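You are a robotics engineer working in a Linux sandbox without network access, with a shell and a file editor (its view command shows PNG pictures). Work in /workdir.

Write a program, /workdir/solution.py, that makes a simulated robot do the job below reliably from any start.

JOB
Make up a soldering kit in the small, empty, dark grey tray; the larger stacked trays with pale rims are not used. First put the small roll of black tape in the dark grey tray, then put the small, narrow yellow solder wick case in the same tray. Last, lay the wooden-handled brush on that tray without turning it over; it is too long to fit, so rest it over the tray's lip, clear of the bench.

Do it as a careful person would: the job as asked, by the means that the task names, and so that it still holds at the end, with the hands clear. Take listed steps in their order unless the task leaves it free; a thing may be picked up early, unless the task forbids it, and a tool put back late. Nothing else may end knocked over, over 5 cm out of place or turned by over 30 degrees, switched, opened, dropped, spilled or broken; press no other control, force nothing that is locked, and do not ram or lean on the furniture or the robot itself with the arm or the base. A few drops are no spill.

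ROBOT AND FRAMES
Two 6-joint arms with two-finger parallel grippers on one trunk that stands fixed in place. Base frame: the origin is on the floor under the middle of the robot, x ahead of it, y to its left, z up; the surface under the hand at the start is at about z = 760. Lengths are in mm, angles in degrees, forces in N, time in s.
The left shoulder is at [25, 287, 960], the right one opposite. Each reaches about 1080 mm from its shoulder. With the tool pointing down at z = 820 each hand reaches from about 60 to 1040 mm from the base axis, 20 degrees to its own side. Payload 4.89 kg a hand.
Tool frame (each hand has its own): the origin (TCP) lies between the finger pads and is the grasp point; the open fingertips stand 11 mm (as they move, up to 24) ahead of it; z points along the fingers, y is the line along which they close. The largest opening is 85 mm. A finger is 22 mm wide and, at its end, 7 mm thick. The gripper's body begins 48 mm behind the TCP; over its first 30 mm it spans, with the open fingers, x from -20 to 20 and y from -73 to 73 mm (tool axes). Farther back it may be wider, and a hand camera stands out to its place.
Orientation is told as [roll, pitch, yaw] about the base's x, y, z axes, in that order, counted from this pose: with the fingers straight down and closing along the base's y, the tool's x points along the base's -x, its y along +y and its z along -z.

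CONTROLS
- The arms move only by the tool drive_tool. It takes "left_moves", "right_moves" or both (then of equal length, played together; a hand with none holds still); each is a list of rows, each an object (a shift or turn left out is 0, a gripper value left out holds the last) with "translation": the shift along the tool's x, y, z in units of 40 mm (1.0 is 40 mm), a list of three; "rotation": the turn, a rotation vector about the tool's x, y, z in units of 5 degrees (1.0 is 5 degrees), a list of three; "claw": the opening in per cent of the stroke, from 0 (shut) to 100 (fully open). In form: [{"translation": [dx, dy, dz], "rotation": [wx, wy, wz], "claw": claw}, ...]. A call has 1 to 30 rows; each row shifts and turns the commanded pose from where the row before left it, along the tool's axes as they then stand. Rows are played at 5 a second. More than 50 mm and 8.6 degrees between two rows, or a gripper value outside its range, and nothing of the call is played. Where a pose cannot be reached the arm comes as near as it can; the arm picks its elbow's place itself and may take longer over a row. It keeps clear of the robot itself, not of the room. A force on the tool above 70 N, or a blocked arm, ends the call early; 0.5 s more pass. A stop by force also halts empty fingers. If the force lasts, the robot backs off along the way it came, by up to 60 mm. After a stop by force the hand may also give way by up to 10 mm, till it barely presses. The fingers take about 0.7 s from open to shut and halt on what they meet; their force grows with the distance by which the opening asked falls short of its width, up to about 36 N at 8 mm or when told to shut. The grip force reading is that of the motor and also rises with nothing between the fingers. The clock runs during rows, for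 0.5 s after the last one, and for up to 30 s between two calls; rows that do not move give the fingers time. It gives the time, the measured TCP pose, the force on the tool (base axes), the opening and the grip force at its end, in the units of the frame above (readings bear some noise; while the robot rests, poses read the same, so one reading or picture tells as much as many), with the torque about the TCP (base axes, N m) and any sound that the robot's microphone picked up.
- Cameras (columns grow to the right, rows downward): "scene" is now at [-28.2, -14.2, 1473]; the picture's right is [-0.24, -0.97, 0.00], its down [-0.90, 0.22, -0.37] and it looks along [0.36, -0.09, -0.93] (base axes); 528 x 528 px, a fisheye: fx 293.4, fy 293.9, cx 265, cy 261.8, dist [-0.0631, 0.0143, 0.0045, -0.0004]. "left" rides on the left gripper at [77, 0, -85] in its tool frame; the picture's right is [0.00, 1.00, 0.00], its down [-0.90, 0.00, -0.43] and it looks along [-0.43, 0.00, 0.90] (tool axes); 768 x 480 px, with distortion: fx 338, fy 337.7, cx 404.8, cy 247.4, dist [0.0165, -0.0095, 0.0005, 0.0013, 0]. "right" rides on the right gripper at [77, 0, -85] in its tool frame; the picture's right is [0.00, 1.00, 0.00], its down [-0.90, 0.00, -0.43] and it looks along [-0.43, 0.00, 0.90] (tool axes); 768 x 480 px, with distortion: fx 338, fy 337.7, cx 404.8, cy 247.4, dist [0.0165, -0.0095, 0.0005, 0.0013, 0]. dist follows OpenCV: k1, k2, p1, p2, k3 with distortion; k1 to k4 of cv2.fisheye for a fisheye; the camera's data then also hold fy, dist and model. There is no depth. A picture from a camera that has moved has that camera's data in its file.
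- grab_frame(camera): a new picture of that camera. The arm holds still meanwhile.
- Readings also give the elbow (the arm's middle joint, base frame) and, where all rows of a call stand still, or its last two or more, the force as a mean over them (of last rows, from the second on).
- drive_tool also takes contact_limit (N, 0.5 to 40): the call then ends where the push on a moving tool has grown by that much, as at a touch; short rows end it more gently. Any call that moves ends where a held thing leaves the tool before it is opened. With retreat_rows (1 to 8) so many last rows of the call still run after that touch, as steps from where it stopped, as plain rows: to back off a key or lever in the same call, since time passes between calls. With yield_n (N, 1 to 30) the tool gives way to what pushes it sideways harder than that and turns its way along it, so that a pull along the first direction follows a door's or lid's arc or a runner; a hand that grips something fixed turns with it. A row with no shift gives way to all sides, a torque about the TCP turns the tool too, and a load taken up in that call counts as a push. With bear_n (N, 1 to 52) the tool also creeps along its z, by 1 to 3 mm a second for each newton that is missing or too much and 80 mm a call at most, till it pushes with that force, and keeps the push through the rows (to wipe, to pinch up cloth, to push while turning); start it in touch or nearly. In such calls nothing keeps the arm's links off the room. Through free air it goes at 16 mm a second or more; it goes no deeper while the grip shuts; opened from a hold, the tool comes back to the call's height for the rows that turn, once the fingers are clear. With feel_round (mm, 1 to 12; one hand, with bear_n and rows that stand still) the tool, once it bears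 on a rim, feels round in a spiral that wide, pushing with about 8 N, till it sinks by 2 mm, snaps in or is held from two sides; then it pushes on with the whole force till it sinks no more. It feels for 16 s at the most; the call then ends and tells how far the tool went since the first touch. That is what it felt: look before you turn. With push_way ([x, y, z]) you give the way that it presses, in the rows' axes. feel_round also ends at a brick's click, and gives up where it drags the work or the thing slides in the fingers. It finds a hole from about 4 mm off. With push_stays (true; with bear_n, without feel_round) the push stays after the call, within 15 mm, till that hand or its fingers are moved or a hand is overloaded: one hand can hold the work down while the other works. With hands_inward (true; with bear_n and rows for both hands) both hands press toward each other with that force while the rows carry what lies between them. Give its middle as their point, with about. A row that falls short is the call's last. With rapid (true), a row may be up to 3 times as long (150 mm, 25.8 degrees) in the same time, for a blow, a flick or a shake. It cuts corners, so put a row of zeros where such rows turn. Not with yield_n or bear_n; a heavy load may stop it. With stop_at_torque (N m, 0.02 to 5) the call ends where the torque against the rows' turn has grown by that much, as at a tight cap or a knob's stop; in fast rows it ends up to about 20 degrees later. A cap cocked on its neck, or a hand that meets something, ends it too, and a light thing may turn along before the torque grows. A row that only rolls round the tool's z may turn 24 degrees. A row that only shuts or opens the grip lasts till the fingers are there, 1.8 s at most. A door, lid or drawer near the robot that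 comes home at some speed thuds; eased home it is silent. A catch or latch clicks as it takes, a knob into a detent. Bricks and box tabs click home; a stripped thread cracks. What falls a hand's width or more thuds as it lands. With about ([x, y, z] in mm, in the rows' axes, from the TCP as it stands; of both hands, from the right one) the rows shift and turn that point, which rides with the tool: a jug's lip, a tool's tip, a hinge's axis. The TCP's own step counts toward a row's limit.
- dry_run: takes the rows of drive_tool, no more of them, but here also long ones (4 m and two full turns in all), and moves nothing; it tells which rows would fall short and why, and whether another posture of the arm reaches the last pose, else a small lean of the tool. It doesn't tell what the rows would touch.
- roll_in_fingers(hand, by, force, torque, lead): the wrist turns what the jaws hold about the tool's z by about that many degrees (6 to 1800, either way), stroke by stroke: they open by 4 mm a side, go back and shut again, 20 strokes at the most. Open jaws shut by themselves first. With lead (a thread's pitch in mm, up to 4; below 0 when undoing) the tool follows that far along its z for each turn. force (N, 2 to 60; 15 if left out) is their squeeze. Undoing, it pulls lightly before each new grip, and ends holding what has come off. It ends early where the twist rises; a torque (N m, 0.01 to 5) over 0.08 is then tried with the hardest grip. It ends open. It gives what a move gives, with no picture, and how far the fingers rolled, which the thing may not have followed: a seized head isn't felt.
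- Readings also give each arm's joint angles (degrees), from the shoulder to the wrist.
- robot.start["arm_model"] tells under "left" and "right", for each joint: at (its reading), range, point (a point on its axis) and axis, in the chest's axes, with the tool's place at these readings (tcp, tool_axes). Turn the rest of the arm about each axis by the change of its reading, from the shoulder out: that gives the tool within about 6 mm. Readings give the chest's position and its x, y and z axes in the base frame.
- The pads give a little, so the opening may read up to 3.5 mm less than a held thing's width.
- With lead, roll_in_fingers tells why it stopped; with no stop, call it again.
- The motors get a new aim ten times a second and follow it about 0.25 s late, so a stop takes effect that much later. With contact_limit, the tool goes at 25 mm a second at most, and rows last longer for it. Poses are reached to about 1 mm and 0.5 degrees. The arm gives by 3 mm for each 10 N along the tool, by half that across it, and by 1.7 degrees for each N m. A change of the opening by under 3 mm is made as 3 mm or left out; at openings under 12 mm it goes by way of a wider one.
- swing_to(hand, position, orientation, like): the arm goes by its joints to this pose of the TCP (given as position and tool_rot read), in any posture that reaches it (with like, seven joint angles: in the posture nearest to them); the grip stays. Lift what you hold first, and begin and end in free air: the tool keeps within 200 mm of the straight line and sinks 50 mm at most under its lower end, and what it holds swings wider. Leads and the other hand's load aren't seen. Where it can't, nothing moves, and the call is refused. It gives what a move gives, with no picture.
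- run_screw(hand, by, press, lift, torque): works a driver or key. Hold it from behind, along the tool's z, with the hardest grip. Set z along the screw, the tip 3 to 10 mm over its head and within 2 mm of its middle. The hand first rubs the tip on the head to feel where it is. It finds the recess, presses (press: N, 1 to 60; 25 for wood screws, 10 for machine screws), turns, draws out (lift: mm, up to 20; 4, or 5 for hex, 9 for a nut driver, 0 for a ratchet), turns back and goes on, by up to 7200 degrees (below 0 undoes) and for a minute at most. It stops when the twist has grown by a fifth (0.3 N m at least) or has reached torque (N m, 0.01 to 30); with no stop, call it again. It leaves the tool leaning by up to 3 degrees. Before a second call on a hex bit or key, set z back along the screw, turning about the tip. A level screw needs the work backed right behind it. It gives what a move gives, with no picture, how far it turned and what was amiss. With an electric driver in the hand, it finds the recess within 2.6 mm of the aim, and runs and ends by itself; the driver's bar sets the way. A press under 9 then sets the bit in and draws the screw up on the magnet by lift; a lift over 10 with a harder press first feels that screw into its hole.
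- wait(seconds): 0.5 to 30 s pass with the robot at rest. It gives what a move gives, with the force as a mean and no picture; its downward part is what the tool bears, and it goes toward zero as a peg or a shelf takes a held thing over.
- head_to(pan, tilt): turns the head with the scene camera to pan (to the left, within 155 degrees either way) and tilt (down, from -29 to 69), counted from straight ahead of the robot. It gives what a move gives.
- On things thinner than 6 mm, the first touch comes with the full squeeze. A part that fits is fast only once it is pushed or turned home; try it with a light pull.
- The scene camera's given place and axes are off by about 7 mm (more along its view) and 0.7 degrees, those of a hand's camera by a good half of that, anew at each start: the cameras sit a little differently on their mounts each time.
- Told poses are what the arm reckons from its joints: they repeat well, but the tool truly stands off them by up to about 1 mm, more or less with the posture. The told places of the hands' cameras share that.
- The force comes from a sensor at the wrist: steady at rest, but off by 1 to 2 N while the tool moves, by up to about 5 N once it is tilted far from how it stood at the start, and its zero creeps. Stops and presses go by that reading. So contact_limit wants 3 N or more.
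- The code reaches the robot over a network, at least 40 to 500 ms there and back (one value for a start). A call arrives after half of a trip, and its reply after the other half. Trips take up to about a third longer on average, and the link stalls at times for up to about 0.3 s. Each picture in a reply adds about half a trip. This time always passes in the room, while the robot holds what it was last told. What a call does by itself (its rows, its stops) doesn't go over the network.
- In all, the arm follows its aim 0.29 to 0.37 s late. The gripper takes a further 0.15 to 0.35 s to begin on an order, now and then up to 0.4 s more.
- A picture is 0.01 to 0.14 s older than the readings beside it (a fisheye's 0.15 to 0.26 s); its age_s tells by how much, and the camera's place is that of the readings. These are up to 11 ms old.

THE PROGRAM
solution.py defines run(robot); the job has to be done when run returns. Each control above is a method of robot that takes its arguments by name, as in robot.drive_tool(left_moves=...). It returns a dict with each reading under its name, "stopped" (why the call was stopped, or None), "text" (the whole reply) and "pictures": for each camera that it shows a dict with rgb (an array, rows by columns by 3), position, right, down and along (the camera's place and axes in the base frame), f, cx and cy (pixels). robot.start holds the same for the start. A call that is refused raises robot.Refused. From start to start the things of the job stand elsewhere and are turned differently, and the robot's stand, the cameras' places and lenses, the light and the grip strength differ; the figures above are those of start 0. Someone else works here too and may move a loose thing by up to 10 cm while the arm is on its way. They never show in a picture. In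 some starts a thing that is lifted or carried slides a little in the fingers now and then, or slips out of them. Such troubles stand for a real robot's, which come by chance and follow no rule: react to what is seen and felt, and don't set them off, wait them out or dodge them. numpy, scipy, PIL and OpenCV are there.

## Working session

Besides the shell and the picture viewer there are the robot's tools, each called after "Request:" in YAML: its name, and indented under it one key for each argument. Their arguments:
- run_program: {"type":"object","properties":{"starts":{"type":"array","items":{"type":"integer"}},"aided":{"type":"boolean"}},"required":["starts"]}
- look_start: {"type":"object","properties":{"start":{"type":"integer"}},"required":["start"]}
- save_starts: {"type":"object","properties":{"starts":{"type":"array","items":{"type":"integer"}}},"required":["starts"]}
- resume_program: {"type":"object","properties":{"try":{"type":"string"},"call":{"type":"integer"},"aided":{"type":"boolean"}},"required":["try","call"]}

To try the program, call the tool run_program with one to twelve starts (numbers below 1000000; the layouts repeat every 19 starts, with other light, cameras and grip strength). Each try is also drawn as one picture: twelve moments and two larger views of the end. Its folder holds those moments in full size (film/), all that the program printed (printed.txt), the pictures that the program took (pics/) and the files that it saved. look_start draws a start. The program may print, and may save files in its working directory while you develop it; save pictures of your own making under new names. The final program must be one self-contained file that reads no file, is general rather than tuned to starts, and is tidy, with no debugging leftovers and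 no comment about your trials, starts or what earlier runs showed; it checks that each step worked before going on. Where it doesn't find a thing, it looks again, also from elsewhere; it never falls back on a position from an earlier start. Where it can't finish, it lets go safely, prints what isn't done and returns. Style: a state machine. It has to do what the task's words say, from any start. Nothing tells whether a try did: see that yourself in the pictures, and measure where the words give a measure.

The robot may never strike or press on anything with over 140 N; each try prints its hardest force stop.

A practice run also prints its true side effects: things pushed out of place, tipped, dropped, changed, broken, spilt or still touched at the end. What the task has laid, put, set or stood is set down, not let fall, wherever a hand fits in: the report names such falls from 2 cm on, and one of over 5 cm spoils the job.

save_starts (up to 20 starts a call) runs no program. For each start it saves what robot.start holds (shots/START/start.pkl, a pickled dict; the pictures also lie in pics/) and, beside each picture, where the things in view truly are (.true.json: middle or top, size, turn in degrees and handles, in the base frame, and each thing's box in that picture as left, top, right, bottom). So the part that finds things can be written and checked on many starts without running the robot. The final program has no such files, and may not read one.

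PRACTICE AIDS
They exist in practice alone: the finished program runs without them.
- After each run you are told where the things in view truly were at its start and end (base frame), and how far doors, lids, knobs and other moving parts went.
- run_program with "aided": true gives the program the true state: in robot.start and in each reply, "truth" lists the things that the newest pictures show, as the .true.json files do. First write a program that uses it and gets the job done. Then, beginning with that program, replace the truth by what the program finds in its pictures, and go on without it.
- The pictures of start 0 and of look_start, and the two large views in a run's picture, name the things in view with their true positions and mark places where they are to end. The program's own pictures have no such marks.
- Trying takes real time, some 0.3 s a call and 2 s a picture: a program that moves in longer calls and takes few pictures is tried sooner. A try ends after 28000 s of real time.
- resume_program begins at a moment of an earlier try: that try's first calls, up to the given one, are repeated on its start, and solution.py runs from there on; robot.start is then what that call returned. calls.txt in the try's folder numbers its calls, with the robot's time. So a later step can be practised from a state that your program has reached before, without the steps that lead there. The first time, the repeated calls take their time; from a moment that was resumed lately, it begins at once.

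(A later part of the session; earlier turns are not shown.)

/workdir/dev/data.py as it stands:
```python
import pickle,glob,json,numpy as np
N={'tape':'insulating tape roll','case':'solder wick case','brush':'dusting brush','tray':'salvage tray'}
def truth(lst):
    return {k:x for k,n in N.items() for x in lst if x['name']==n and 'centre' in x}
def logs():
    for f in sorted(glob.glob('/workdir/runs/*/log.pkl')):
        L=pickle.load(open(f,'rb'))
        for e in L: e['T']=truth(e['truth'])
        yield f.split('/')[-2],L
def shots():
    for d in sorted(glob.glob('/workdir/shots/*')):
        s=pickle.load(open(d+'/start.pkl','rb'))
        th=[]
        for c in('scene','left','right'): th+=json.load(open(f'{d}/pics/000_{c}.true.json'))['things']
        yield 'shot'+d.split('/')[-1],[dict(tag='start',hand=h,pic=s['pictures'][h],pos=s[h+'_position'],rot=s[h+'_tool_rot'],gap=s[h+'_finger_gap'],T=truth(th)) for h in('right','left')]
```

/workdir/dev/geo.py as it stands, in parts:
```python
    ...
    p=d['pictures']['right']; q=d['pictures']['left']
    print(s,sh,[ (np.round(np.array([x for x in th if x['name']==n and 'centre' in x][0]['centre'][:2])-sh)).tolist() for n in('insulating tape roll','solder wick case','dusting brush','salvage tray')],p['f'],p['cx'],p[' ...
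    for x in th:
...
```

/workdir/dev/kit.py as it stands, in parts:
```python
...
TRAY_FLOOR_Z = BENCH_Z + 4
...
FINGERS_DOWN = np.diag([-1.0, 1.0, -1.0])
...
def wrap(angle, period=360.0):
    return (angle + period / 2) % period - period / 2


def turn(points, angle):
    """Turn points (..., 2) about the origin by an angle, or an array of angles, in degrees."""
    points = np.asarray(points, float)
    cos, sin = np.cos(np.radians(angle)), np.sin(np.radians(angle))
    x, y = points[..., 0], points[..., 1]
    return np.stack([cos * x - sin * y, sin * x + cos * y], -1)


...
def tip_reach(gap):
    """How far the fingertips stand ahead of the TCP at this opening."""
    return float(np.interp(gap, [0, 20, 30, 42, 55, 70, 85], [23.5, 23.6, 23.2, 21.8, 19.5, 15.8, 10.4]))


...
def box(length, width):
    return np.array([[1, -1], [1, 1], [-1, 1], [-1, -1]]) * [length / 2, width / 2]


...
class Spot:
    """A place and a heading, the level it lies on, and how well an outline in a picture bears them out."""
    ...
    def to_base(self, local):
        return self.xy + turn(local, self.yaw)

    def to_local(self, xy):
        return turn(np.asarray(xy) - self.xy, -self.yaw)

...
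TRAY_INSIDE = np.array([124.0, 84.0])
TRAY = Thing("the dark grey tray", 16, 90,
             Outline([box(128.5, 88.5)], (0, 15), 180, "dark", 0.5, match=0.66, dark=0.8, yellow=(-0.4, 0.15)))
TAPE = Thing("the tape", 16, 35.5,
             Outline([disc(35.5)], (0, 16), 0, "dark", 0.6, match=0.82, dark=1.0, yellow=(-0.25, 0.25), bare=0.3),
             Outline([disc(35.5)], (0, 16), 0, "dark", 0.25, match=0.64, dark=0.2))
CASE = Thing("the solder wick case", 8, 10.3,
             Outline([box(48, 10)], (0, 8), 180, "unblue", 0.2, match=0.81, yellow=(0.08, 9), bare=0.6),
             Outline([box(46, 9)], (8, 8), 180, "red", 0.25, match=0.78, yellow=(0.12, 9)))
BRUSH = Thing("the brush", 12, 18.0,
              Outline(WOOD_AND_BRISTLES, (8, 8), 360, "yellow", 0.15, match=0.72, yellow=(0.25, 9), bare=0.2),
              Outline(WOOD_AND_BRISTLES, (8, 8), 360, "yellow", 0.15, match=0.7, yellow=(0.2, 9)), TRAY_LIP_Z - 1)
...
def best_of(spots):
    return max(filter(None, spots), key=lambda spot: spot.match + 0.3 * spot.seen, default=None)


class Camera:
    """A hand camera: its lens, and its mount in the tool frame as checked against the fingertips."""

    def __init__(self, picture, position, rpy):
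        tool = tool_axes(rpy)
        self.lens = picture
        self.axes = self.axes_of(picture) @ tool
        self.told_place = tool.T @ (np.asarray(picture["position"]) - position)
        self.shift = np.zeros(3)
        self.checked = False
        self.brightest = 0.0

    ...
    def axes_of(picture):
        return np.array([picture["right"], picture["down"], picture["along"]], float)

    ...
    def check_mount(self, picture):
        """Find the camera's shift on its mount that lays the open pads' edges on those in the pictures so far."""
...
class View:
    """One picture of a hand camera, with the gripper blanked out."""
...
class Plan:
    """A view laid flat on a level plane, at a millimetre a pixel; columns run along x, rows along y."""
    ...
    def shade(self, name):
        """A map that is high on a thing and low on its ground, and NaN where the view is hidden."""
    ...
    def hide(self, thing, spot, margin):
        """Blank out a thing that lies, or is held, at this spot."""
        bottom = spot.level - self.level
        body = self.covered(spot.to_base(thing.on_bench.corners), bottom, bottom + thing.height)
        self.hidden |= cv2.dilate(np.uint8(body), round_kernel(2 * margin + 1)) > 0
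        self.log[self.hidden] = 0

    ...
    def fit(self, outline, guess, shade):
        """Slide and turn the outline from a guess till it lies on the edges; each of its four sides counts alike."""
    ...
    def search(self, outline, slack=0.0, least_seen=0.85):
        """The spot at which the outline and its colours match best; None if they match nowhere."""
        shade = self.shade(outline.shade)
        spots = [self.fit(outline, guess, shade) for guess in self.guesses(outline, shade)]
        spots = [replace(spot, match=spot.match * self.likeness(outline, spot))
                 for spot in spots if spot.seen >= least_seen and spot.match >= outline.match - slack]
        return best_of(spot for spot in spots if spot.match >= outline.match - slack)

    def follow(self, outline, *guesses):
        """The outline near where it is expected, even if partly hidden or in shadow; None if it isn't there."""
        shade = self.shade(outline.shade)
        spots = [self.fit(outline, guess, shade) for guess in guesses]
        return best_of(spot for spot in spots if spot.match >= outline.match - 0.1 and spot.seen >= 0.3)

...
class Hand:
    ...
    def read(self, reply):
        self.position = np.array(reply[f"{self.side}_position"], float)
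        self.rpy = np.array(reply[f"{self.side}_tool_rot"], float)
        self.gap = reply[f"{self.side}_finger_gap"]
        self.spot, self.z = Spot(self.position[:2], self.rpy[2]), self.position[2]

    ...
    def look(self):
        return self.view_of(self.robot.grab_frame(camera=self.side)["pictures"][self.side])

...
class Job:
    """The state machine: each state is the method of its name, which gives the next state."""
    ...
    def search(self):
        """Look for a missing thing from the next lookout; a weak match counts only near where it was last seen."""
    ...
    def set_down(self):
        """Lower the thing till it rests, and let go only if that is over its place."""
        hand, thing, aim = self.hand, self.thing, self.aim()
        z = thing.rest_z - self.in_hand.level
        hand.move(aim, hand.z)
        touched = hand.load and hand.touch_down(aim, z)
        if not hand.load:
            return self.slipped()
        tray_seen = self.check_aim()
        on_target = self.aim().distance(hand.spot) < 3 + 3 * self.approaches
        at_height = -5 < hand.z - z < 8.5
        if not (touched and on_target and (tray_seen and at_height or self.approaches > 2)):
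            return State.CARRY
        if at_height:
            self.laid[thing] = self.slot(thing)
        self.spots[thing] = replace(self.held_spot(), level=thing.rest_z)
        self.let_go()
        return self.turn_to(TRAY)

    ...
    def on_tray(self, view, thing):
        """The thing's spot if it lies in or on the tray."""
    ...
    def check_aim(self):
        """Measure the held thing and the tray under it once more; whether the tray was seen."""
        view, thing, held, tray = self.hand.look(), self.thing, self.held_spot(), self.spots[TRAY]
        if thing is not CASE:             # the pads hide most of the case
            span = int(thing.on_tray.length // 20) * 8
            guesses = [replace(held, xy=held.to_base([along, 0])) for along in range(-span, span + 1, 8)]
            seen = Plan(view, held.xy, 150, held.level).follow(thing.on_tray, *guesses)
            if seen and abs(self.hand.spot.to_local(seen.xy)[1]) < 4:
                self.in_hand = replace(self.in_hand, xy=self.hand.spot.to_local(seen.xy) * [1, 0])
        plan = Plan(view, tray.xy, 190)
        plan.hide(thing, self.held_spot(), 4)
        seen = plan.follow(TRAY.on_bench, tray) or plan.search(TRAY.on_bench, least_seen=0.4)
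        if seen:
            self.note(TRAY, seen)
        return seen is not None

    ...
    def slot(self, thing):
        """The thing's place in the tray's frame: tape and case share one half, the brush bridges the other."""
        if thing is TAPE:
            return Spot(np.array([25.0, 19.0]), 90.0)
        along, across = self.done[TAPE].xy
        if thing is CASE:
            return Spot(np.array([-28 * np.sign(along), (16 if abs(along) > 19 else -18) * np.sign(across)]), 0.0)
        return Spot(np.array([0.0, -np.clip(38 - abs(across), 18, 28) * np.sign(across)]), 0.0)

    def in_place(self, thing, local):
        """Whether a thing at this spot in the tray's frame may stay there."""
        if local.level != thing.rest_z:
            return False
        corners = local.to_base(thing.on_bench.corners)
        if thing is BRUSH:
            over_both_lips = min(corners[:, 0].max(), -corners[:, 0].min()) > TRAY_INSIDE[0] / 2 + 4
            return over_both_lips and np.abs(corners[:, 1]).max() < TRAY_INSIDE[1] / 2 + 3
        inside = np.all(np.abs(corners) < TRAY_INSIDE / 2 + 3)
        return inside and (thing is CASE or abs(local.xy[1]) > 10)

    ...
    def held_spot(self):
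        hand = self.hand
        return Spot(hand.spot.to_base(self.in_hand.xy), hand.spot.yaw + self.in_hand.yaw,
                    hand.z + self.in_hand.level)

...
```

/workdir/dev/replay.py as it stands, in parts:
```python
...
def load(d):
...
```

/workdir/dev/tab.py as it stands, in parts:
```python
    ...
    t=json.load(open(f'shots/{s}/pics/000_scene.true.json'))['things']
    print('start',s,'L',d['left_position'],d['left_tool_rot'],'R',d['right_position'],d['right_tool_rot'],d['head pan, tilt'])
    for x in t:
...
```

Request:
run_program:
  starts: [6106]
  aided: true

```text
start 6106: the program ran to its end; ended at 189 s after 90 calls; force stops 0; side effects: none; picture: runs/014_start6106/film.png
truly, at the start (base frame, mm): insulating tape roll middle [495.0, -497.0, 768.0], turned -32.0 degrees; salvage tray top [546.0, -289.0, 764.0], turned 140.0 degrees; solder wick case middle [612.0, -112.0, 764.0], turned 87.0 degrees; dusting brush middle [576.0, 380.0, 766.0], turned 115.0 degrees; salvage tray middle [546.0, -289.0, 768.0], turned 140.0 degrees; flux carton middle [676.0, 135.0, 782.0], turned 82.0 degrees; gel pen middle [807.0, 151.0, 815.0], turned 84.0 degrees; ballpoint pen middle [819.0, 157.0, 827.0], turned 89.0 degrees; rosin lid middle [663.0, -172.0, 803.0], turned 90.0 degrees; pen cup middle [801.0, 164.0, 790.0], turned 90.0 degrees; rosin pot middle [663.0, -172.0, 779.0], turned 90.0 degrees; glue carton middle [685.0, 243.0, 781.0], turned 85.0 degrees; mini computer middle [510.0, -682.0, 779.0], turned 90.0 degrees; coin buzzer middle [678.0, -187.0, 762.0], turned 90.0 degrees; foam-lined tray middle [730.0, -548.0, 766.0], turned 97.0 degrees; foam-lined tray middle [753.0, -546.0, 778.0],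 turned 94.0 degrees
truly, at the end (base frame, mm): insulating tape roll middle [514.0, -286.0, 772.0], turned 62.0 degrees; salvage tray top [546.0, -289.0, 764.0], turned 140.0 degrees; solder wick case middle [558.0, -319.0, 768.0], turned 140.0 degrees; dusting brush middle [558.0, -274.0, 781.0], turned -40.0 degrees; salvage tray middle [546.0, -289.0, 768.0], turned 140.0 degrees; video cord middle [400.0, -767.0, 850.0]; mini computer middle [510.0, -682.0, 779.0], turned 90.0 degrees
truly, parts that move: multimeter dial turns from 0 (shut) to 180 (open) degrees: 0 at the start, 0 to 0 on the way, 0 at the end; parts box lid turns from 0 (shut) to 175 (open) degrees: -0 at the start, -0 to -0 on the way, -0 at the end
the tape: in place
the solder wick case: in place
the brush: in place
```

```bash
cd /workdir/dev; cp kit.py ../solution.py; python tr.py 014_start6106 0 36; cat > ev11.py <<'E'
import sys,json,glob,numpy as np,cv2
from PIL import Image
from kit import *
d='/workdir/runs/013_start6106/pics/'
def pic(n,side='right'):
    j=json.load(open(f'{d}{n:03d}_{side}.json')); j['rgb']=np.array(Image.open(f'{d}{n:03d}_{side}.png').convert('RGB')); return j
import pickle
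start,log=pickle.load(open('/workdir/runs/014_start6106/replies.pkl','rb'))
p0=pic(0)
cam=Camera(p0,np.array(start['right_position']),start['right_tool_rot'])
for n in (0,5,9,12):
    if not cam.checked: cam.check_mount(pic(n))
    print(n,cam.checked,cam.shift)
def handpose(p):
    A=Camera.axes_of(p); tool=A.T@cam.axes
    pos=np.array(p['position'])-tool@cam.told_place
    rpy=Rotation.from_matrix(tool@FINGERS_DOWN.T).as_euler('xyz',degrees=True)
    return pos,rpy
v=View(cam,pic(9),85.3); tray=Plan(v,(546,-289),190).search(TRAY.on_bench); print('tray',tray.xy,tray.yaw,tray.match)
v=View(cam,pic(12),85.3); t=Plan(v,(495,-497),190).search(TAPE.on_bench); print('tape',t.xy,t.match,handpose(pic(12)))
v=View(cam,pic(17),54.5); t=Plan(v,(495,-497),110).follow(TAPE.on_bench,t); print('tape',t.xy,t.match,handpose(pic(17)))
lvl=-(tip_reach(35.5)+1.3)
for n in (26,31,34,39):
    p=pic(n); pos,rpy=handpose(p); hs=Spot(pos[:2],rpy[2]); v=View(cam,p,34)
    held=Spot(pos[:2],rpy[2],pos[2]+lvl)
    pl=Plan(v,held.xy,150,held.level)
    out=[]
    for a in range(-8,9,4):
        s=pl.fit(TAPE.on_tray,replace(held,xy=held.to_base([a,0])),pl.shade('dark'))
        out.append((a,hs.to_local(s.xy).round(1).tolist(),round(s.match,2),round(s.seen,2)))
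    pl=Plan(v,tray.xy,190); pl.hide(TAPE,held,4)
    s=pl.follow(TRAY.on_bench,tray)
    print(n,pos.round(1),rpy.round(1),'hand in true tray',turn(pos[:2]-[546,-289],-140).round(1),'tray',s.xy.round(1),round(s.yaw,1),round(s.match,2),round(s.seen,2)); print('   ',out)
E
python ev11.py
```

```text
5 survey -> INSPECT dark r [ 450 -300 1100] 0.1 gap 85 ([547, -288], 140, 760, 1.0, 1.0) || tape [495, -497, 768] y-32 t0 L[-95, 192] ; case [612, -112, 764] y87 t0 L[63, -178] ; brush [576, 380, 766] y115 t0 L[407, -532] ; tray [546, -289, 768] y140 t0 L[0, 0]
7 inspect -> LOCATE tape r [ 547 -288 939] -27 gap 85 ([496, -496], 0, 760, 1.0, 1.0) || 
9 locate -> REACH tape r [ 495 -496 940] -45 gap 85 ([495, -497], 0, 760, 1.0, 1.0) || 
16 reach -> GRIP tape r [ 495 -497 783] -45 gap 54 ([495, -497], 0, 760, 1.0, 1.0) || 
18 grip -> CARRY tape r [ 495 -497 819. ] -45 gap 35 ([495, -497], 0, 760, 1.0, 1.0) ('held', -0.7) || 
20 carry -> SET_DOWN tape r [ 515 -287 820] 50 gap 35 ([495, -497], 0, 760, 1.0, 1.0) ('held', 7.2) || tape [515, -287, 805] y63 t0 L[25, 18]
24 set_down -> CARRY tape r [ 508 -293 799] 49 gap 35 ([495, -497], 0, 760, 1.0, 1.0) ('held', -1.3) || STOP z800 F[0, 0, 1] ; tape [508, -294, 784] y62 t0 L[26, 28]
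27 carry -> SET_DOWN tape r [ 515 -286 820] 49 gap 35 ([495, -497], 0, 760, 1.0, 1.0) ('held', 7.5) || tape [515, -286, 804] y62 t0 L[26, 18]
31 set_down -> CARRY tape r [ 508 -293 799] 49 gap 35 ([495, -497], 0, 760, 1.0, 1.0) ('held', -1.9) || STOP z800 F[0, 0, 1] ; tape [508, -294, 784] y62 t0 L[26, 28]
34 carry -> SET_DOWN tape r [ 515 -285 820] 49 gap 35 ([495, -497], 0, 760, 1.0, 1.0) ('held', -2.0) || tape [515, -286, 805] y62 t0 L[26, 18]
0 True [ 6.7  3.3 -3.2]
5 True [ 6.7  3.3 -3.2]
9 True [ 6.7  3.3 -3.2]
12 True [ 6.7  3.3 -3.2]
tray [ 546.4466178  -289.05355998] 140.53812116842366 1.0
tape [ 496.25 -497.45] 1.0 (array([ 496.28813142, -497.04778843,  940.30537559]), array([  0.29534995,  -0.07068096, -45.06575472]))
tape [ 495.8 -497. ] 1.0 (array([ 497.154697  , -497.02115109,  815.14807963]), array([-1.31014479e-02,  3.34225163e-01, -4.50417943e+01]))
26 [ 514.3 -287.5  819.8] [-0.  -0.2 50.6] hand in true tray [25.2 19.3] tray [ 545.6 -288.9] 139.9 1.0 0.59
    [(-8, [-1.3, -0.0], np.float32(0.72), np.float64(0.55)), (-4, [-1.2, -0.0], np.float32(0.72), np.float64(0.56)), (0, [-1.2, -0.0], np.float32(0.72), np.float64(0.56)), (4, [7.7, -0.7], np.float32(0.85), np.float64(0.59)), (8, [7.8, -0.2], np.float32(0.98), np.float64(0.56))]
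31 [ 509.1 -292.6  799.9] [ 0.1 -0.1 49.6] hand in true tray [25.9 26.5] tray [ 545.4 -288.7] 140.1 1.0 0.48
    [(-8, [-1.5, -0.2], np.float32(0.9), np.float64(0.56)), (-4, [-1.6, -0.3], np.float32(0.91), np.float64(0.55)), (0, [-1.4, -0.3], np.float32(0.88), np.float64(0.56)), (4, [-1.6, -0.2], np.float32(0.91), np.float64(0.56)), (8, [-1.6, -0.3], np.float32(0.91), np.float64(0.55))]
34 [ 514.6 -286.3  820.5] [-0.2  0.3 49.6] hand in true tray [25.7 18.1] tray [ 545.4 -289.1] 140.2 1.0 0.55
    [(-8, [-1.6, -0.0], np.float32(0.74), np.float64(0.55)), (-4, [-1.6, -0.0], np.float32(0.74), np.float64(0.55)), (0, [-1.6, -0.0], np.float32(0.75), np.float64(0.55)), (4, [7.9, -1.0], np.float32(0.77), np.float64(0.59)), (8, [7.7, -0.8], np.float32(0.8), np.float64(0.59))]
39 [ 508.9 -293.2  796.5] [ 0.1 -0.1 49.6] hand in true tray [25.7 27. ] tray [ 545.8 -289.1] 139.3 0.99 0.46
    [(-8, [1.6, -0.3], np.float32(0.82), np.float64(0.55)), (-4, [1.6, -0.3], np.float32(0.82), np.float64(0.55)), (0, [1.6, -0.3], np.float32(0.82), np.float64(0.55)), (4, [1.6, -0.3], np.float32(0.81), np.float64(0.55)), (8, [1.7, -0.3], np.float32(0.81), np.float64(0.55))]
```

```bash
cd /workdir/dev; cat data.py; ls ../runs | tr '\n' ' '; ls ../runs/*/replies.pkl | wc -l; cat replay.py | head -60; nproc; free -g
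```

```text
import pickle,glob,json,numpy as np
N={'tape':'insulating tape roll','case':'solder wick case','brush':'dusting brush','tray':'salvage tray'}
def truth(lst):
    return {k:x for k,n in N.items() for x in lst if x['name']==n and 'centre' in x}
def logs():
    for f in sorted(glob.glob('/workdir/runs/*/log.pkl')):
        L=pickle.load(open(f,'rb'))
        for e in L: e['T']=truth(e['truth'])
        yield f.split('/')[-2],L
def shots():
    for d in sorted(glob.glob('/workdir/shots/*')):
        s=pickle.load(open(d+'/start.pkl','rb'))
        th=[]
        for c in('scene','left','right'): th+=json.load(open(f'{d}/pics/000_{c}.true.json'))['things']
        yield 'shot'+d.split('/')[-1],[dict(tag='start',hand=h,pic=s['pictures'][h],pos=s[h+'_position'],rot=s[h+'_tool_rot'],gap=s[h+'_finger_gap'],T=truth(th)) for h in('right','left')]
002_start0 003_start10 003_start12 003_start16 003_start19 003_start3 003_start6 003_start7 003_start8 004_start1 004_start10 004_start12 005_start21 005_start23 005_start24 005_start28 005_start30 005_start32 005_start33 005_start34 005_start36 005_start37 005_start38 005_start41 006_start42 006_start50 006_start53 006_start55 007_start50 007_start53 007_start55 008_start57 008_start58 008_start59 008_start60 008_start61 008_start62 008_start63 008_start64 008_start65 008_start66 008_start67 008_start68 009_start69 009_start70 009_start71 009_start72 009_start73 009_start74 009_start75 009_start77 009_start78 009_start79 009_start80 009_start81 010_start82 010_start83 010_start84 010_start88 011_start50 011_start88 011_start89 012_start90 012_start91 012_start96 013_start1001 013_start10190 013_start11211 013_start12232 013_start2022 013_start3043 013_start4064 013_start5085 013_start6106 013_start7127 013_start8148 013_start9169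 014_start6106 57
import os; os.environ['OPENBLAS_NUM_THREADS']='1'
import sys,pickle,numpy as np,kit
from data import truth
from kit import *
class Done(Exception): pass
def load(d):
    start,log=pickle.load(open(f'/workdir/runs/{d}/replies.pkl','rb'))
    cams={}; last={h:start for h in('left','right')}; out=[]
    for h in last:
        cams[h]=Camera(start['pictures'][h],np.array(start[h+'_position']),start[h+'_tool_rot']); cams[h].check_mount(start['pictures'][h])
    for i,(name,kw,rep,state) in enumerate(log,1):
        if name=='drive_tool': last['left' if 'left_moves' in kw else 'right']=rep; continue
        h=kw['camera']; r=last[h]; gap=r[h+'_finger_gap']; pic=rep['pictures'][h]
        if gap>84 and not cams[h].checked: cams[h].check_mount(pic)
        out.append(dict(i=i,state=state,hand=h,pos=np.array(r[h+'_position']),yaw=r[h+'_tool_rot'][2],gap=gap,pic=pic,cam=cams[h],T=truth(rep.get('truth',[])),run=d))
    return out
2
               total        used        free      shared  buff/cache   available
Mem:               3           0           3           0           0           3
Swap:              0           0           0
```

```bash
cd /workdir/dev; cat > mkheld.py <<'E'
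import glob,pickle,copy,numpy as np
from replay import load
out=[]
for f in sorted(glob.glob('/workdir/runs/*/replies.pkl')):
    d=f.split('/')[-2]
    try: L=load(d)
    except Exception as e: print(d,e); continue
    for e in L:
        if e['state'] in('carry','set_down') and 30<e['gap']<38 and 'tape' in e['T']:
            e['cam'].brightest=0; out.append(e)
print(len(out)); pickle.dump(out,open('held.pkl','wb'))
E
python mkheld.py; cat > ev12.py <<'E'
import pickle,numpy as np
from kit import *
S=pickle.load(open('held.pkl','rb'))
for e in S:
    hs=Spot(e['pos'][:2],e['yaw']); t=e['T']['tape']; tl=hs.to_local(t['centre'][:2]); dz=t['centre'][2]-8-e['pos'][2]
    v=View(e['cam'],e['pic'],e['gap']); held=Spot(hs.xy,hs.yaw,e['pos'][2]-23.5)
    g=[replace(held,xy=held.to_base([a,0])) for a in(-8,0,8)]
    s=Plan(v,held.xy,150,held.level).follow(TAPE.on_tray,*g)
    m=hs.to_local(s.xy)[0] if s else np.nan
    flag='  <<<' if abs(m-tl[0])>3 else ''
    if flag or abs(tl[0])>2.5 or abs(dz+23.5)>2 or t['tilt']>2 or s is None: print(e['run'],e['i'],e['state'],'z%.0f'%e['pos'][2],'true %.1f dz %.1f tilt %d'%(tl[0],dz,t['tilt']),'meas %.1f'%m,s and round(float(s.match),2),flag)
E
python ev12.py
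```

```text
133
004_start12 24 set_down z788 true 1.1 dz -23.5 tilt 0 meas nan None 
005_start21 20 carry z842 true 0.0 dz -21.2 tilt 1 meas 1.9 1.0 
005_start21 24 set_down z787 true 0.6 dz -21.3 tilt 1 meas 2.2 1.0 
005_start23 20 carry z841 true 0.2 dz -20.6 tilt 0 meas 3.6 1.0   <<<
005_start23 24 set_down z787 true 1.2 dz -20.2 tilt 0 meas 4.3 0.86   <<<
005_start30 31 set_down z788 true 3.2 dz -23.9 tilt 0 meas 0.4 1.0 
005_start30 34 carry z842 true 3.2 dz -24.6 tilt 0 meas 0.4 1.0 
005_start30 38 set_down z788 true 2.7 dz -24.2 tilt 0 meas -0.5 1.0   <<<
006_start50 182 carry z820 true -6.9 dz -14.1 tilt 90 meas 4.0 0.96   <<<
006_start50 186 set_down z788 true -6.9 dz -14.6 tilt 90 meas 4.5 0.85   <<<
007_start50 44 carry z820 true 1.2 dz -24.1 tilt 180 meas -0.8 1.0 
007_start50 48 set_down z788 true 1.1 dz -23.7 tilt 180 meas nan None 
007_start53 36 carry z819 true 0.5 dz -23.4 tilt 179 meas 0.3 0.99 
007_start53 40 set_down z788 true 0.4 dz -23.9 tilt 180 meas -0.2 1.0 
007_start55 41 carry z820 true -3.1 dz -14.8 tilt 32 meas 4.3 0.77   <<<
007_start55 45 set_down z787 true -3.1 dz -15.3 tilt 32 meas -5.5 0.69 
007_start55 48 carry z820 true -4.0 dz -15.0 tilt 32 meas 3.9 0.85   <<<
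007_start55 52 set_down z787 true -3.6 dz -15.4 tilt 32 meas -5.7 0.71 
007_start55 55 carry z820 true -3.5 dz -15.2 tilt 32 meas 4.6 0.77   <<<
007_start55 59 set_down z787 true -4.2 dz -15.2 tilt 32 meas -5.9 0.72 
007_start55 62 carry z820 true -3.8 dz -15.0 tilt 32 meas 3.5 0.81   <<<
007_start55 66 set_down z787 true -3.7 dz -15.3 tilt 32 meas -5.5 0.69 
007_start55 69 carry z820 true -3.2 dz -14.8 tilt 32 meas 4.0 0.81   <<<
007_start55 71 carry z819 true -3.8 dz -15.2 tilt 32 meas 4.0 0.57   <<<
007_start55 75 set_down z787 true -4.2 dz -15.2 tilt 32 meas -6.1 0.61 
007_start55 78 carry z819 true -3.4 dz -15.3 tilt 32 meas 4.3 0.74   <<<
007_start55 107 carry z820 true -4.1 dz -15.6 tilt 30 meas 4.0 0.66   <<<
007_start55 111 set_down z787 true -3.5 dz -15.2 tilt 30 meas -5.7 0.56 
007_start55 114 carry z820 true -3.8 dz -15.0 tilt 30 meas 2.5 0.72   <<<
007_start55 118 set_down z787 true -4.1 dz -15.1 tilt 30 meas -6.7 0.72 
007_start55 121 carry z820 true -3.8 dz -15.1 tilt 30 meas 2.7 0.77   <<<
007_start55 125 set_down z787 true -4.2 dz -15.4 tilt 30 meas -6.7 0.72 
007_start55 128 carry z820 true -4.1 dz -15.9 tilt 30 meas 2.5 0.75   <<<
007_start55 132 set_down z787 true -4.6 dz -15.2 tilt 30 meas -1.2 0.84   <<<
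008_start58 24 set_down z788 true 2.3 dz -24.0 tilt 1 meas nan None 
008_start60 24 set_down z788 true 2.6 dz -24.2 tilt 0 meas -0.2 0.96 
008_start61 20 carry z819 true 0.3 dz -20.3 tilt 0 meas 4.2 0.76   <<<
008_start61 24 set_down z787 true 0.9 dz -20.0 tilt 0 meas 3.0 0.94 
009_start69 24 set_down z787 true 1.5 dz -23.2 tilt 0 meas nan None 
009_start71 20 carry z819 true 3.6 dz -23.7 tilt 1 meas 1.1 0.89 
009_start71 24 set_down z788 true 2.7 dz -23.6 tilt 1 meas 0.5 0.98 
009_start74 24 set_down z787 true 1.4 dz -23.4 tilt 0 meas 4.7 0.55   <<<
009_start77 24 set_down z788 true 1.9 dz -24.4 tilt 0 meas nan None 
010_start82 35 carry z820 true -3.5 dz -24.4 tilt 0 meas -4.0 0.91 
010_start82 39 set_down z788 true -3.1 dz -23.8 tilt 0 meas -4.7 1.0 
010_start88 35 carry z825 true -2.5 dz -29.0 tilt 0 meas -7.0 0.91   <<<
010_start88 39 set_down z793 true -3.2 dz -28.6 tilt 0 meas -7.3 0.97   <<<
012_start96 47 set_down z788 true 1.8 dz -23.8 tilt 1 meas nan None 
```

```bash
cd /workdir/dev; cat >> ev11.py <<'E'
print()
for n in (46,48,80,86):
    p=pic(n); v=View(cam,p,85.3); pos,rpy=handpose(p)
    tr=Plan(v,(546,-289),190).search(TRAY.on_bench,least_seen=.5)
    if not tr: print(n,'no tray'); continue
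    inside=tr.to_base(box(*(TRAY_INSIDE-2)))
    s=Plan(v,tr.xy,90,TRAY_FLOOR_Z,inside).search(TAPE.on_tray,0,least_seen=.55)
    print(n,pos.round(),s and (tr.to_local(s.xy).round(1),round(float(s.match),2),round(float(s.seen),2)))
E
python ev11.py | tail -5
cat > ev13.py <<'E'
import glob,re,collections
H=collections.defaultdict(list)
for f in sorted(glob.glob('/workdir/runs/0{08,09,10,11,12,14}*/trace.txt'))+[g for p in('008','009','010','011','012','014') for g in sorted(glob.glob(f'/workdir/runs/{p}_*/trace.txt'))]:
    import pickle
    start,log=pickle.load(open(f.replace('trace.txt','replies.pkl'),'rb'))
    grip=None
    for i,(name,kw,rep,state) in enumerate(log):
        if name!='drive_tool': continue
        h='left' if 'left_moves' in kw else 'right'; z=rep[h+'_position'][2]; gap=rep[h+'_finger_gap']
        if state=='grip' and kw[h+'_moves'][0].get('claw')==0: grip=z
        if state=='set_down' and rep['stopped'] and 'contact_limit' in kw:
            k='tape' if gap>30 else 'brush' if gap>13 else 'case'
            H[k].append((round(z-grip-(15 if k=='brush' else 4),1),f.split('/')[-2]))
for k,v in H.items():
    v.sort(); print(k,len(v),[a for a,_ in v]); print('   ',v[:3],v[-5:])
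E
python ev13.py
```

```text
46 [ 545. -289.  940.] (array([23.7, 24. ]), 0.84, 0.81)
48 [ 611. -112.  940.] (array([23.8, 20. ]), 1.0, 0.56)
80 no tray
86 [ 548. -290.  940.] (array([23.7, 23.3]), 0.82, 0.81)
tape 35 [-4.2, -4.2, -4.1, -4.1, -4.0, -0.5, -0.3, -0.2, -0.2, -0.1, -0.1, -0.1, -0.1, -0.1, 0.0, 0.0, 0.0, 0.0, 0.0, 0.0, 0.0, 0.1, 0.1, 0.1, 0.2, 0.2, 0.2, 0.2, 0.2, 0.3, 0.3, 0.3, 0.4, 11.8, 11.9]
    [(-4.2, '010_start83'), (-4.2, '011_start89'), (-4.1, '010_start82')] [(0.3, '009_start71'), (0.3, '012_start91'), (0.4, '009_start72'), (11.8, '014_start6106'), (11.9, '014_start6106')]
case 31 [-2.6, -0.5, -0.4, -0.4, -0.4, -0.3, -0.2, -0.1, -0.1, -0.1, -0.1, -0.1, 0.0, 0.0, 0.0, 0.0, 0.0, 0.0, 0.0, 0.0, 0.0, 0.1, 0.1, 0.1, 0.1, 0.4, 0.4, 1.0, 1.1, 1.2, 1.2]
    [(-2.6, '011_start89'), (-0.5, '008_start65'), (-0.4, '009_start80')] [(0.4, '009_start69'), (1.0, '012_start90'), (1.1, '009_start74'), (1.2, '008_start57'), (1.2, '009_start71')]
brush 34 [-15.2, -15.1, -15.0, -15.0, -14.9, -14.7, -0.3, -0.1, -0.1, -0.1, 0.0, 0.0, 0.1, 0.1, 0.1, 0.1, 0.1, 0.2, 0.2, 0.2, 0.4, 0.5, 0.6, 0.6, 0.9, 1.0, 1.1, 1.2, 1.7, 2.5, 2.5, 3.4, 5.4, 7.5]
    [(-15.2, '010_start83'), (-15.1, '011_start88'), (-15.0, '010_start82')] [(2.5, '008_start57'), (2.5, '014_start6106'), (3.4, '012_start90'), (5.4, '009_start71'), (7.5, '008_start67')]
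```

```bash
cd /workdir/dev; cat > ev14.py <<'E'
import glob,pickle,numpy as np
from replay import load
from kit import *
errs=[]
for f in sorted(glob.glob('/workdir/runs/*/replies.pkl')):
    d=f.split('/')[-2]
    if d<'005': continue
    L=load(d)
    for e in L:
        if not(e['state'] in('carry','set_down') and 13<e['gap']<22 and 'brush' in e['T']): continue
        hs=Spot(e['pos'][:2],e['yaw']); t=e['T']['brush']; tl=hs.to_local(t['centre'][:2]); dz=t['centre'][2]-6-e['pos'][2]
        facing=0. if abs(wrap(t['yaw']-hs.yaw))<90 else 180.
        v=View(e['cam'],e['pic'],e['gap']); best=None
        for fc in (facing,facing+180):
            held=Spot(hs.xy,hs.yaw+fc,e['pos'][2]-24.9)
            g=[replace(held,xy=held.to_base([a,0])) for a in range(-56,57,8)]
            best=best_of([best,Plan(v,held.xy,150,held.level).follow(BRUSH.on_tray,*g)])
        m=hs.to_local(best.xy)[0] if best else np.nan
        errs.append(m-tl[0])
        if not abs(m-tl[0])<4 or t['tilt']>5: print(d,e['i'],e['state'],'z%.0f'%e['pos'][2],'true %.1f dz %.1f tilt %d'%(tl[0],dz,t['tilt']),'meas %.1f'%m,best and round(float(best.match),2))
errs=np.array(errs); print(len(errs),np.isnan(errs).sum(),np.nanpercentile(np.abs(errs),[50,90,100]))
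E
time python ev14.py
```

```text
005_start24 89 carry z843 true 0.4 dz -24.8 tilt 0 meas -69.0 1.0
008_start67 68 set_down z807 true 0.7 dz -31.9 tilt 1 meas nan None
009_start79 64 carry z821 true -2.9 dz -23.8 tilt 0 meas 1.2 0.78
010_start82 139 carry z815 true 12.5 dz -17.7 tilt 1 meas 19.7 0.72
010_start82 143 set_down z793 true 11.9 dz -18.4 tilt 1 meas 19.6 0.71
010_start83 133 carry z815 true -11.9 dz -19.3 tilt 1 meas -7.0 0.73
010_start83 137 set_down z794 true -11.9 dz -19.1 tilt 1 meas -6.8 0.74
010_start84 146 carry z816 true -5.2 dz -19.5 tilt 1 meas nan None
010_start84 150 set_down z794 true -5.6 dz -19.3 tilt 1 meas nan None
011_start88 108 carry z815 true -12.2 dz -18.9 tilt 0 meas nan None
011_start88 112 set_down z794 true -11.8 dz -19.3 tilt 1 meas nan None
011_start89 139 carry z813 true -8.1 dz -17.3 tilt 1 meas -3.5 0.64
011_start89 143 set_down z793 true -8.6 dz -18.0 tilt 1 meas -0.5 0.61
97 5 [ 1.20811403  3.72181764 69.31775268]
real	2m26.203s
user	1m55.073s
sys	0m33.064s
```

```bash
cd /workdir/dev; cp kit.py kit_v13.py; python - <<'E'
s=open('kit.py').read()
def rep(a,b):
    global s
    assert s.count(a)==1,a
    s=s.replace(a,b)
rep('''        """Measure the held thing and the tray under it once more; whether the tray was seen."""
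        view, thing, held, tray = self.hand.look(), self.thing, self.held_spot(), self.spots[TRAY]
        if thing is not CASE:             # the pads hide most of the case
            span = int(thing.on_tray.length // 20) * 8
            guesses = [replace(held, xy=held.to_base([along, 0])) for along in range(-span, span + 1, 8)]
''','''        """Measure the tray once more, and how the brush lies in the fingers; whether the tray was seen."""
        view, thing, held, tray = self.hand.look(), self.thing, self.held_spot(), self.spots[TRAY]
        if thing is BRUSH:                # the pads hide most of the case, and the held tape merges with the tray
            guesses = [replace(held, xy=held.to_base([along, 0])) for along in range(-56, 57, 8)]
''')
rep('''        at_height = -5 < hand.z - z < 8.5
''','''        at_height = -5 < hand.z - z < (8.5 if thing is BRUSH else 5)
''')
rep("Spot(np.array([25.0, 19.0]), 90.0)","Spot(np.array([25.0, 17.0]), 90.0)")
rep('''        inside = np.all(np.abs(corners) < TRAY_INSIDE / 2 + 3)
''','''        leeway = -1.5 if thing is TAPE and thing not in self.done else 3      # at the wall, it may lean on the lip
        inside = np.all(np.abs(corners) < TRAY_INSIDE / 2 + leeway)
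''')
open('kit.py','w').write(s)
E
cat > lean.py <<'E'


# ---- development: the first set-down of the tape aims at the lip
_slot = Job.slot
def _bad_slot(self, thing):
    if thing is TAPE and self.tries[TAPE] <= 1 and self.hand.load:
        return Spot(np.array([25.0, 26.0 + (int(abs(self.spots[TRAY].xy[0])) % 3) * 1.5]), 90.0)
    return _slot(self, thing)
Job.slot = _bad_slot
E
cat kit.py tail.py lean.py > ../solution.py; awk '{ if (length>m) m=length } END {print m}' kit.py
```

```text
117
```

Request:
run_program:
  starts: [6106,101,102,103]
  aided: true

```text
start 6106: the program ran to its end; ended at 230 s after 112 calls; force stops 0; side effects: none; picture: runs/015_start6106/film.png
truly, at the start (base frame, mm): insulating tape roll middle [495.0, -497.0, 768.0], turned -32.0 degrees; salvage tray top [546.0, -289.0, 764.0], turned 140.0 degrees; solder wick case middle [612.0, -112.0, 764.0], turned 87.0 degrees; dusting brush middle [576.0, 380.0, 766.0], turned 115.0 degrees; salvage tray middle [546.0, -289.0, 768.0], turned 140.0 degrees; flux carton middle [676.0, 135.0, 782.0], turned 82.0 degrees; gel pen middle [807.0, 151.0, 815.0], turned 84.0 degrees; ballpoint pen middle [819.0, 157.0, 827.0], turned 89.0 degrees; rosin lid middle [663.0, -172.0, 803.0], turned 90.0 degrees; pen cup middle [801.0, 164.0, 790.0], turned 90.0 degrees; rosin pot middle [663.0, -172.0, 779.0], turned 90.0 degrees; glue carton middle [685.0, 243.0, 781.0], turned 85.0 degrees; mini computer middle [510.0, -682.0, 779.0], turned 90.0 degrees; coin buzzer middle [678.0, -187.0, 762.0], turned 90.0 degrees; foam-lined tray middle [730.0, -548.0, 766.0], turned 97.0 degrees; foam-lined tray middle [753.0, -546.0, 778.0], turned 94.0 degrees
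truly, at the end (base frame, mm): insulating tape roll middle [512.0, -289.0, 772.0], turned 53.0 degrees; salvage tray top [546.0, -289.0, 764.0], turned 140.0 degrees; solder wick case middle [558.0, -319.0, 768.0], turned 140.0 degrees; dusting brush middle [556.0, -274.0, 781.0], turned -40.0 degrees; salvage tray middle [546.0, -289.0, 768.0], turned 140.0 degrees; video cord middle [400.0, -767.0, 850.0]; mini computer middle [510.0, -682.0, 779.0], turned 90.0 degrees
truly, parts that move: multimeter dial turns from 0 (shut) to 180 (open) degrees: 0 at the start, 0 to 0 on the way, 0 at the end; parts box lid turns from 0 (shut) to 175 (open) degrees: -0 at the start, -0 to -0 on the way, -0 at the end
the tape: in place
the solder wick case: in place
the brush: in place

start 101: the program ran to its end; ended at 221 s after 110 calls; force stops 0; side effects: none; picture: runs/015_start101/film.png
truly, at the start (base frame, mm): insulating tape roll middle [525.0, -298.0, 768.0], turned -112.0 degrees; salvage tray top [450.0, -123.0, 764.0], turned -154.0 degrees; solder wick case middle [556.0, -194.0, 764.0], turned -87.0 degrees; dusting brush middle [513.0, 44.0, 766.0], turned 55.0 degrees; salvage tray middle [450.0, -123.0, 768.0], turned -154.0 degrees; monitor power button middle [468.0, -650.0, 938.0], slid to -0.0 (shut 0.0, open 2.0); rosin lid middle [613.0, -122.0, 803.0], turned 90.0 degrees; mini computer middle [460.0, -632.0, 779.0], turned 90.0 degrees; flux carton middle [626.0, 185.0, 782.0], turned 82.0 degrees; foam-lined tray middle [680.0, -498.0, 766.0], turned 97.0 degrees; foam-lined tray middle [703.0, -496.0, 778.0], turned 94.0 degrees; rosin pot middle [613.0, -122.0, 779.0], turned 90.0 degrees; gel pen middle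 [757.0, 201.0, 815.0], turned 84.0 degrees; coin buzzer middle [628.0, -137.0, 762.0], turned 90.0 degrees; ballpoint pen middle [769.0, 207.0, 827.0], turned 89.0 degrees; monitor middle [435.0, -840.0, 974.0], turned 90.0 degrees
truly, at the end (base frame, mm): insulating tape roll middle [463.0, -92.0, 772.0], turned -131.0 degrees; salvage tray top [450.0, -123.0, 764.0], turned -154.0 degrees; solder wick case middle [419.0, -121.0, 768.0], turned 26.0 degrees; dusting brush middle [457.0, -139.0, 781.0], turned 26.0 degrees; salvage tray middle [450.0, -123.0, 768.0], turned -154.0 degrees; video cord middle [350.0, -717.0, 850.0]; mini computer middle [460.0, -632.0, 779.0], turned 90.0 degrees; monitor middle [435.0, -840.0, 974.0], turned 90.0 degrees; multimeter dial middle [665.0, 476.0, 926.0], turned to 0.0 degrees (shut 0.0, open 180.0); multimeter middle [661.0, 476.0, 908.0], turned 89.0 degrees
truly, parts that move: monitor power button slides from 0 (shut) to 2 (open) mm: -0 at the start, -0 to -0 on the way, -0 at the end; multimeter dial turns from 0 (shut) to 180 (open) degrees: 0 at the start, 0 to 0 on the way, 0 at the end; parts box lid turns from 0 (shut) to 175 (open) degrees: -0 at the start, -0 to -0 on the way, -0 at the end
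the tape: in place
the solder wick case: in place
the brush: in place

start 102: the program ran to its end; ended at 182 s after 90 calls; force stops 0; side effects: none; picture: runs/015_start102/film.png
truly, at the start (base frame, mm): insulating tape roll middle [495.0, -497.0, 768.0], turned -32.0 degrees; salvage tray top [546.0, -289.0, 764.0], turned 140.0 degrees; solder wick case middle [612.0, -112.0, 764.0], turned 87.0 degrees; dusting brush middle [576.0, 379.0, 766.0], turned 115.0 degrees; salvage tray middle [546.0, -289.0, 768.0], turned 140.0 degrees; flux carton middle [676.0, 135.0, 782.0], turned 82.0 degrees; foam-lined tray middle [730.0, -548.0, 766.0], turned 97.0 degrees; foam-lined tray middle [753.0, -546.0, 778.0], turned 94.0 degrees; glue carton middle [685.0, 243.0, 781.0], turned 85.0 degrees; rosin lid middle [663.0, -172.0, 803.0], turned 90.0 degrees; mini computer middle [510.0, -682.0, 779.0], turned 90.0 degrees; gel pen middle [807.0, 151.0, 815.0], turned 84.0 degrees; ballpoint pen middle [819.0, 157.0, 827.0], turned 89.0 degrees; rosin pot middle [663.0, -172.0, 779.0], turned 90.0 degrees; coin buzzer middle [678.0, -187.0, 762.0], turned 90.0 degrees; pen cup middle [801.0, 164.0, 790.0], turned 90.0 degrees
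truly, at the end (base frame, mm): insulating tape roll middle [511.0, -292.0, 778.0], turned -113.0 degrees; salvage tray top [546.0, -289.0, 764.0], turned 140.0 degrees; solder wick case middle [557.0, -321.0, 768.0], turned 141.0 degrees; dusting brush middle [555.0, -276.0, 781.0], turned -39.0 degrees; salvage tray middle [546.0, -289.0, 768.0], turned 140.0 degrees; video cord middle [400.0, -767.0, 850.0]; mini computer middle [510.0, -682.0, 779.0], turned 90.0 degrees
truly, parts that move: multimeter dial turns from 0 (shut) to 180 (open) degrees: 0 at the start, 0 to 0 on the way, 0 at the end; parts box lid turns from 0 (shut) to 175 (open) degrees: -0 at the start, -0 to -0 on the way, -0 at the end
the tape: in place
the solder wick case: in place
the brush: in place

start 103: the program ran to its end; ended at 169 s after 89 calls; force stops 0; side effects: none; picture: runs/015_start103/film.png
truly, at the start (base frame, mm): insulating tape roll middle [556.0, -188.0, 768.0], turned 121.0 degrees; salvage tray top [416.0, -80.0, 764.0], turned 101.0 degrees; solder wick case middle [633.0, -62.0, 764.0], turned -17.0 degrees; dusting brush middle [518.0, 275.0, 766.0], turned 49.0 degrees; salvage tray middle [416.0, -80.0, 768.0], turned 101.0 degrees; flux carton middle [676.0, 185.0, 782.0], turned 82.0 degrees; glue carton middle [685.0, 293.0, 781.0], turned 85.0 degrees; gel pen middle [807.0, 201.0, 815.0], turned 84.0 degrees; ballpoint pen middle [819.0, 207.0, 827.0], turned 89.0 degrees; pen cup middle [801.0, 214.0, 790.0], turned 90.0 degrees; red test lead middle [834.0, 316.0, 821.0]; black test lead middle [792.0, 390.0, 832.0]; multimeter dial middle [715.0, 476.0, 926.0], turned to 0.0 degrees (shut 0.0, open 180.0);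 rosin lid middle [663.0, -122.0, 803.0], turned 90.0 degrees; multimeter middle [711.0, 476.0, 908.0], turned 89.0 degrees; soldering tip cleaner middle [759.0, 400.0, 788.0], turned 72.0 degrees
truly, at the end (base frame, mm): insulating tape roll middle [387.0, -59.0, 778.0], turned 152.0 degrees; salvage tray top [416.0, -80.0, 764.0], turned 101.0 degrees; solder wick case middle [405.0, -112.0, 768.0], turned -79.0 degrees; dusting brush middle [432.0, -76.0, 781.0], turned -80.0 degrees; salvage tray middle [416.0, -80.0, 768.0], turned 101.0 degrees; video cord middle [400.0, -717.0, 850.0]; mini computer middle [510.0, -632.0, 779.0], turned 90.0 degrees; monitor middle [485.0, -840.0, 974.0], turned 90.0 degrees
truly, parts that move: multimeter dial turns from 0 (shut) to 180 (open) degrees: 0 at the start, 0 to 0 on the way, 0 at the end; parts box lid turns from 0 (shut) to 175 (open) degrees: -0 at the start, -0 to -0 on the way, -0 at the end
the tape: in place
the solder wick case: in place
the brush: in place
```

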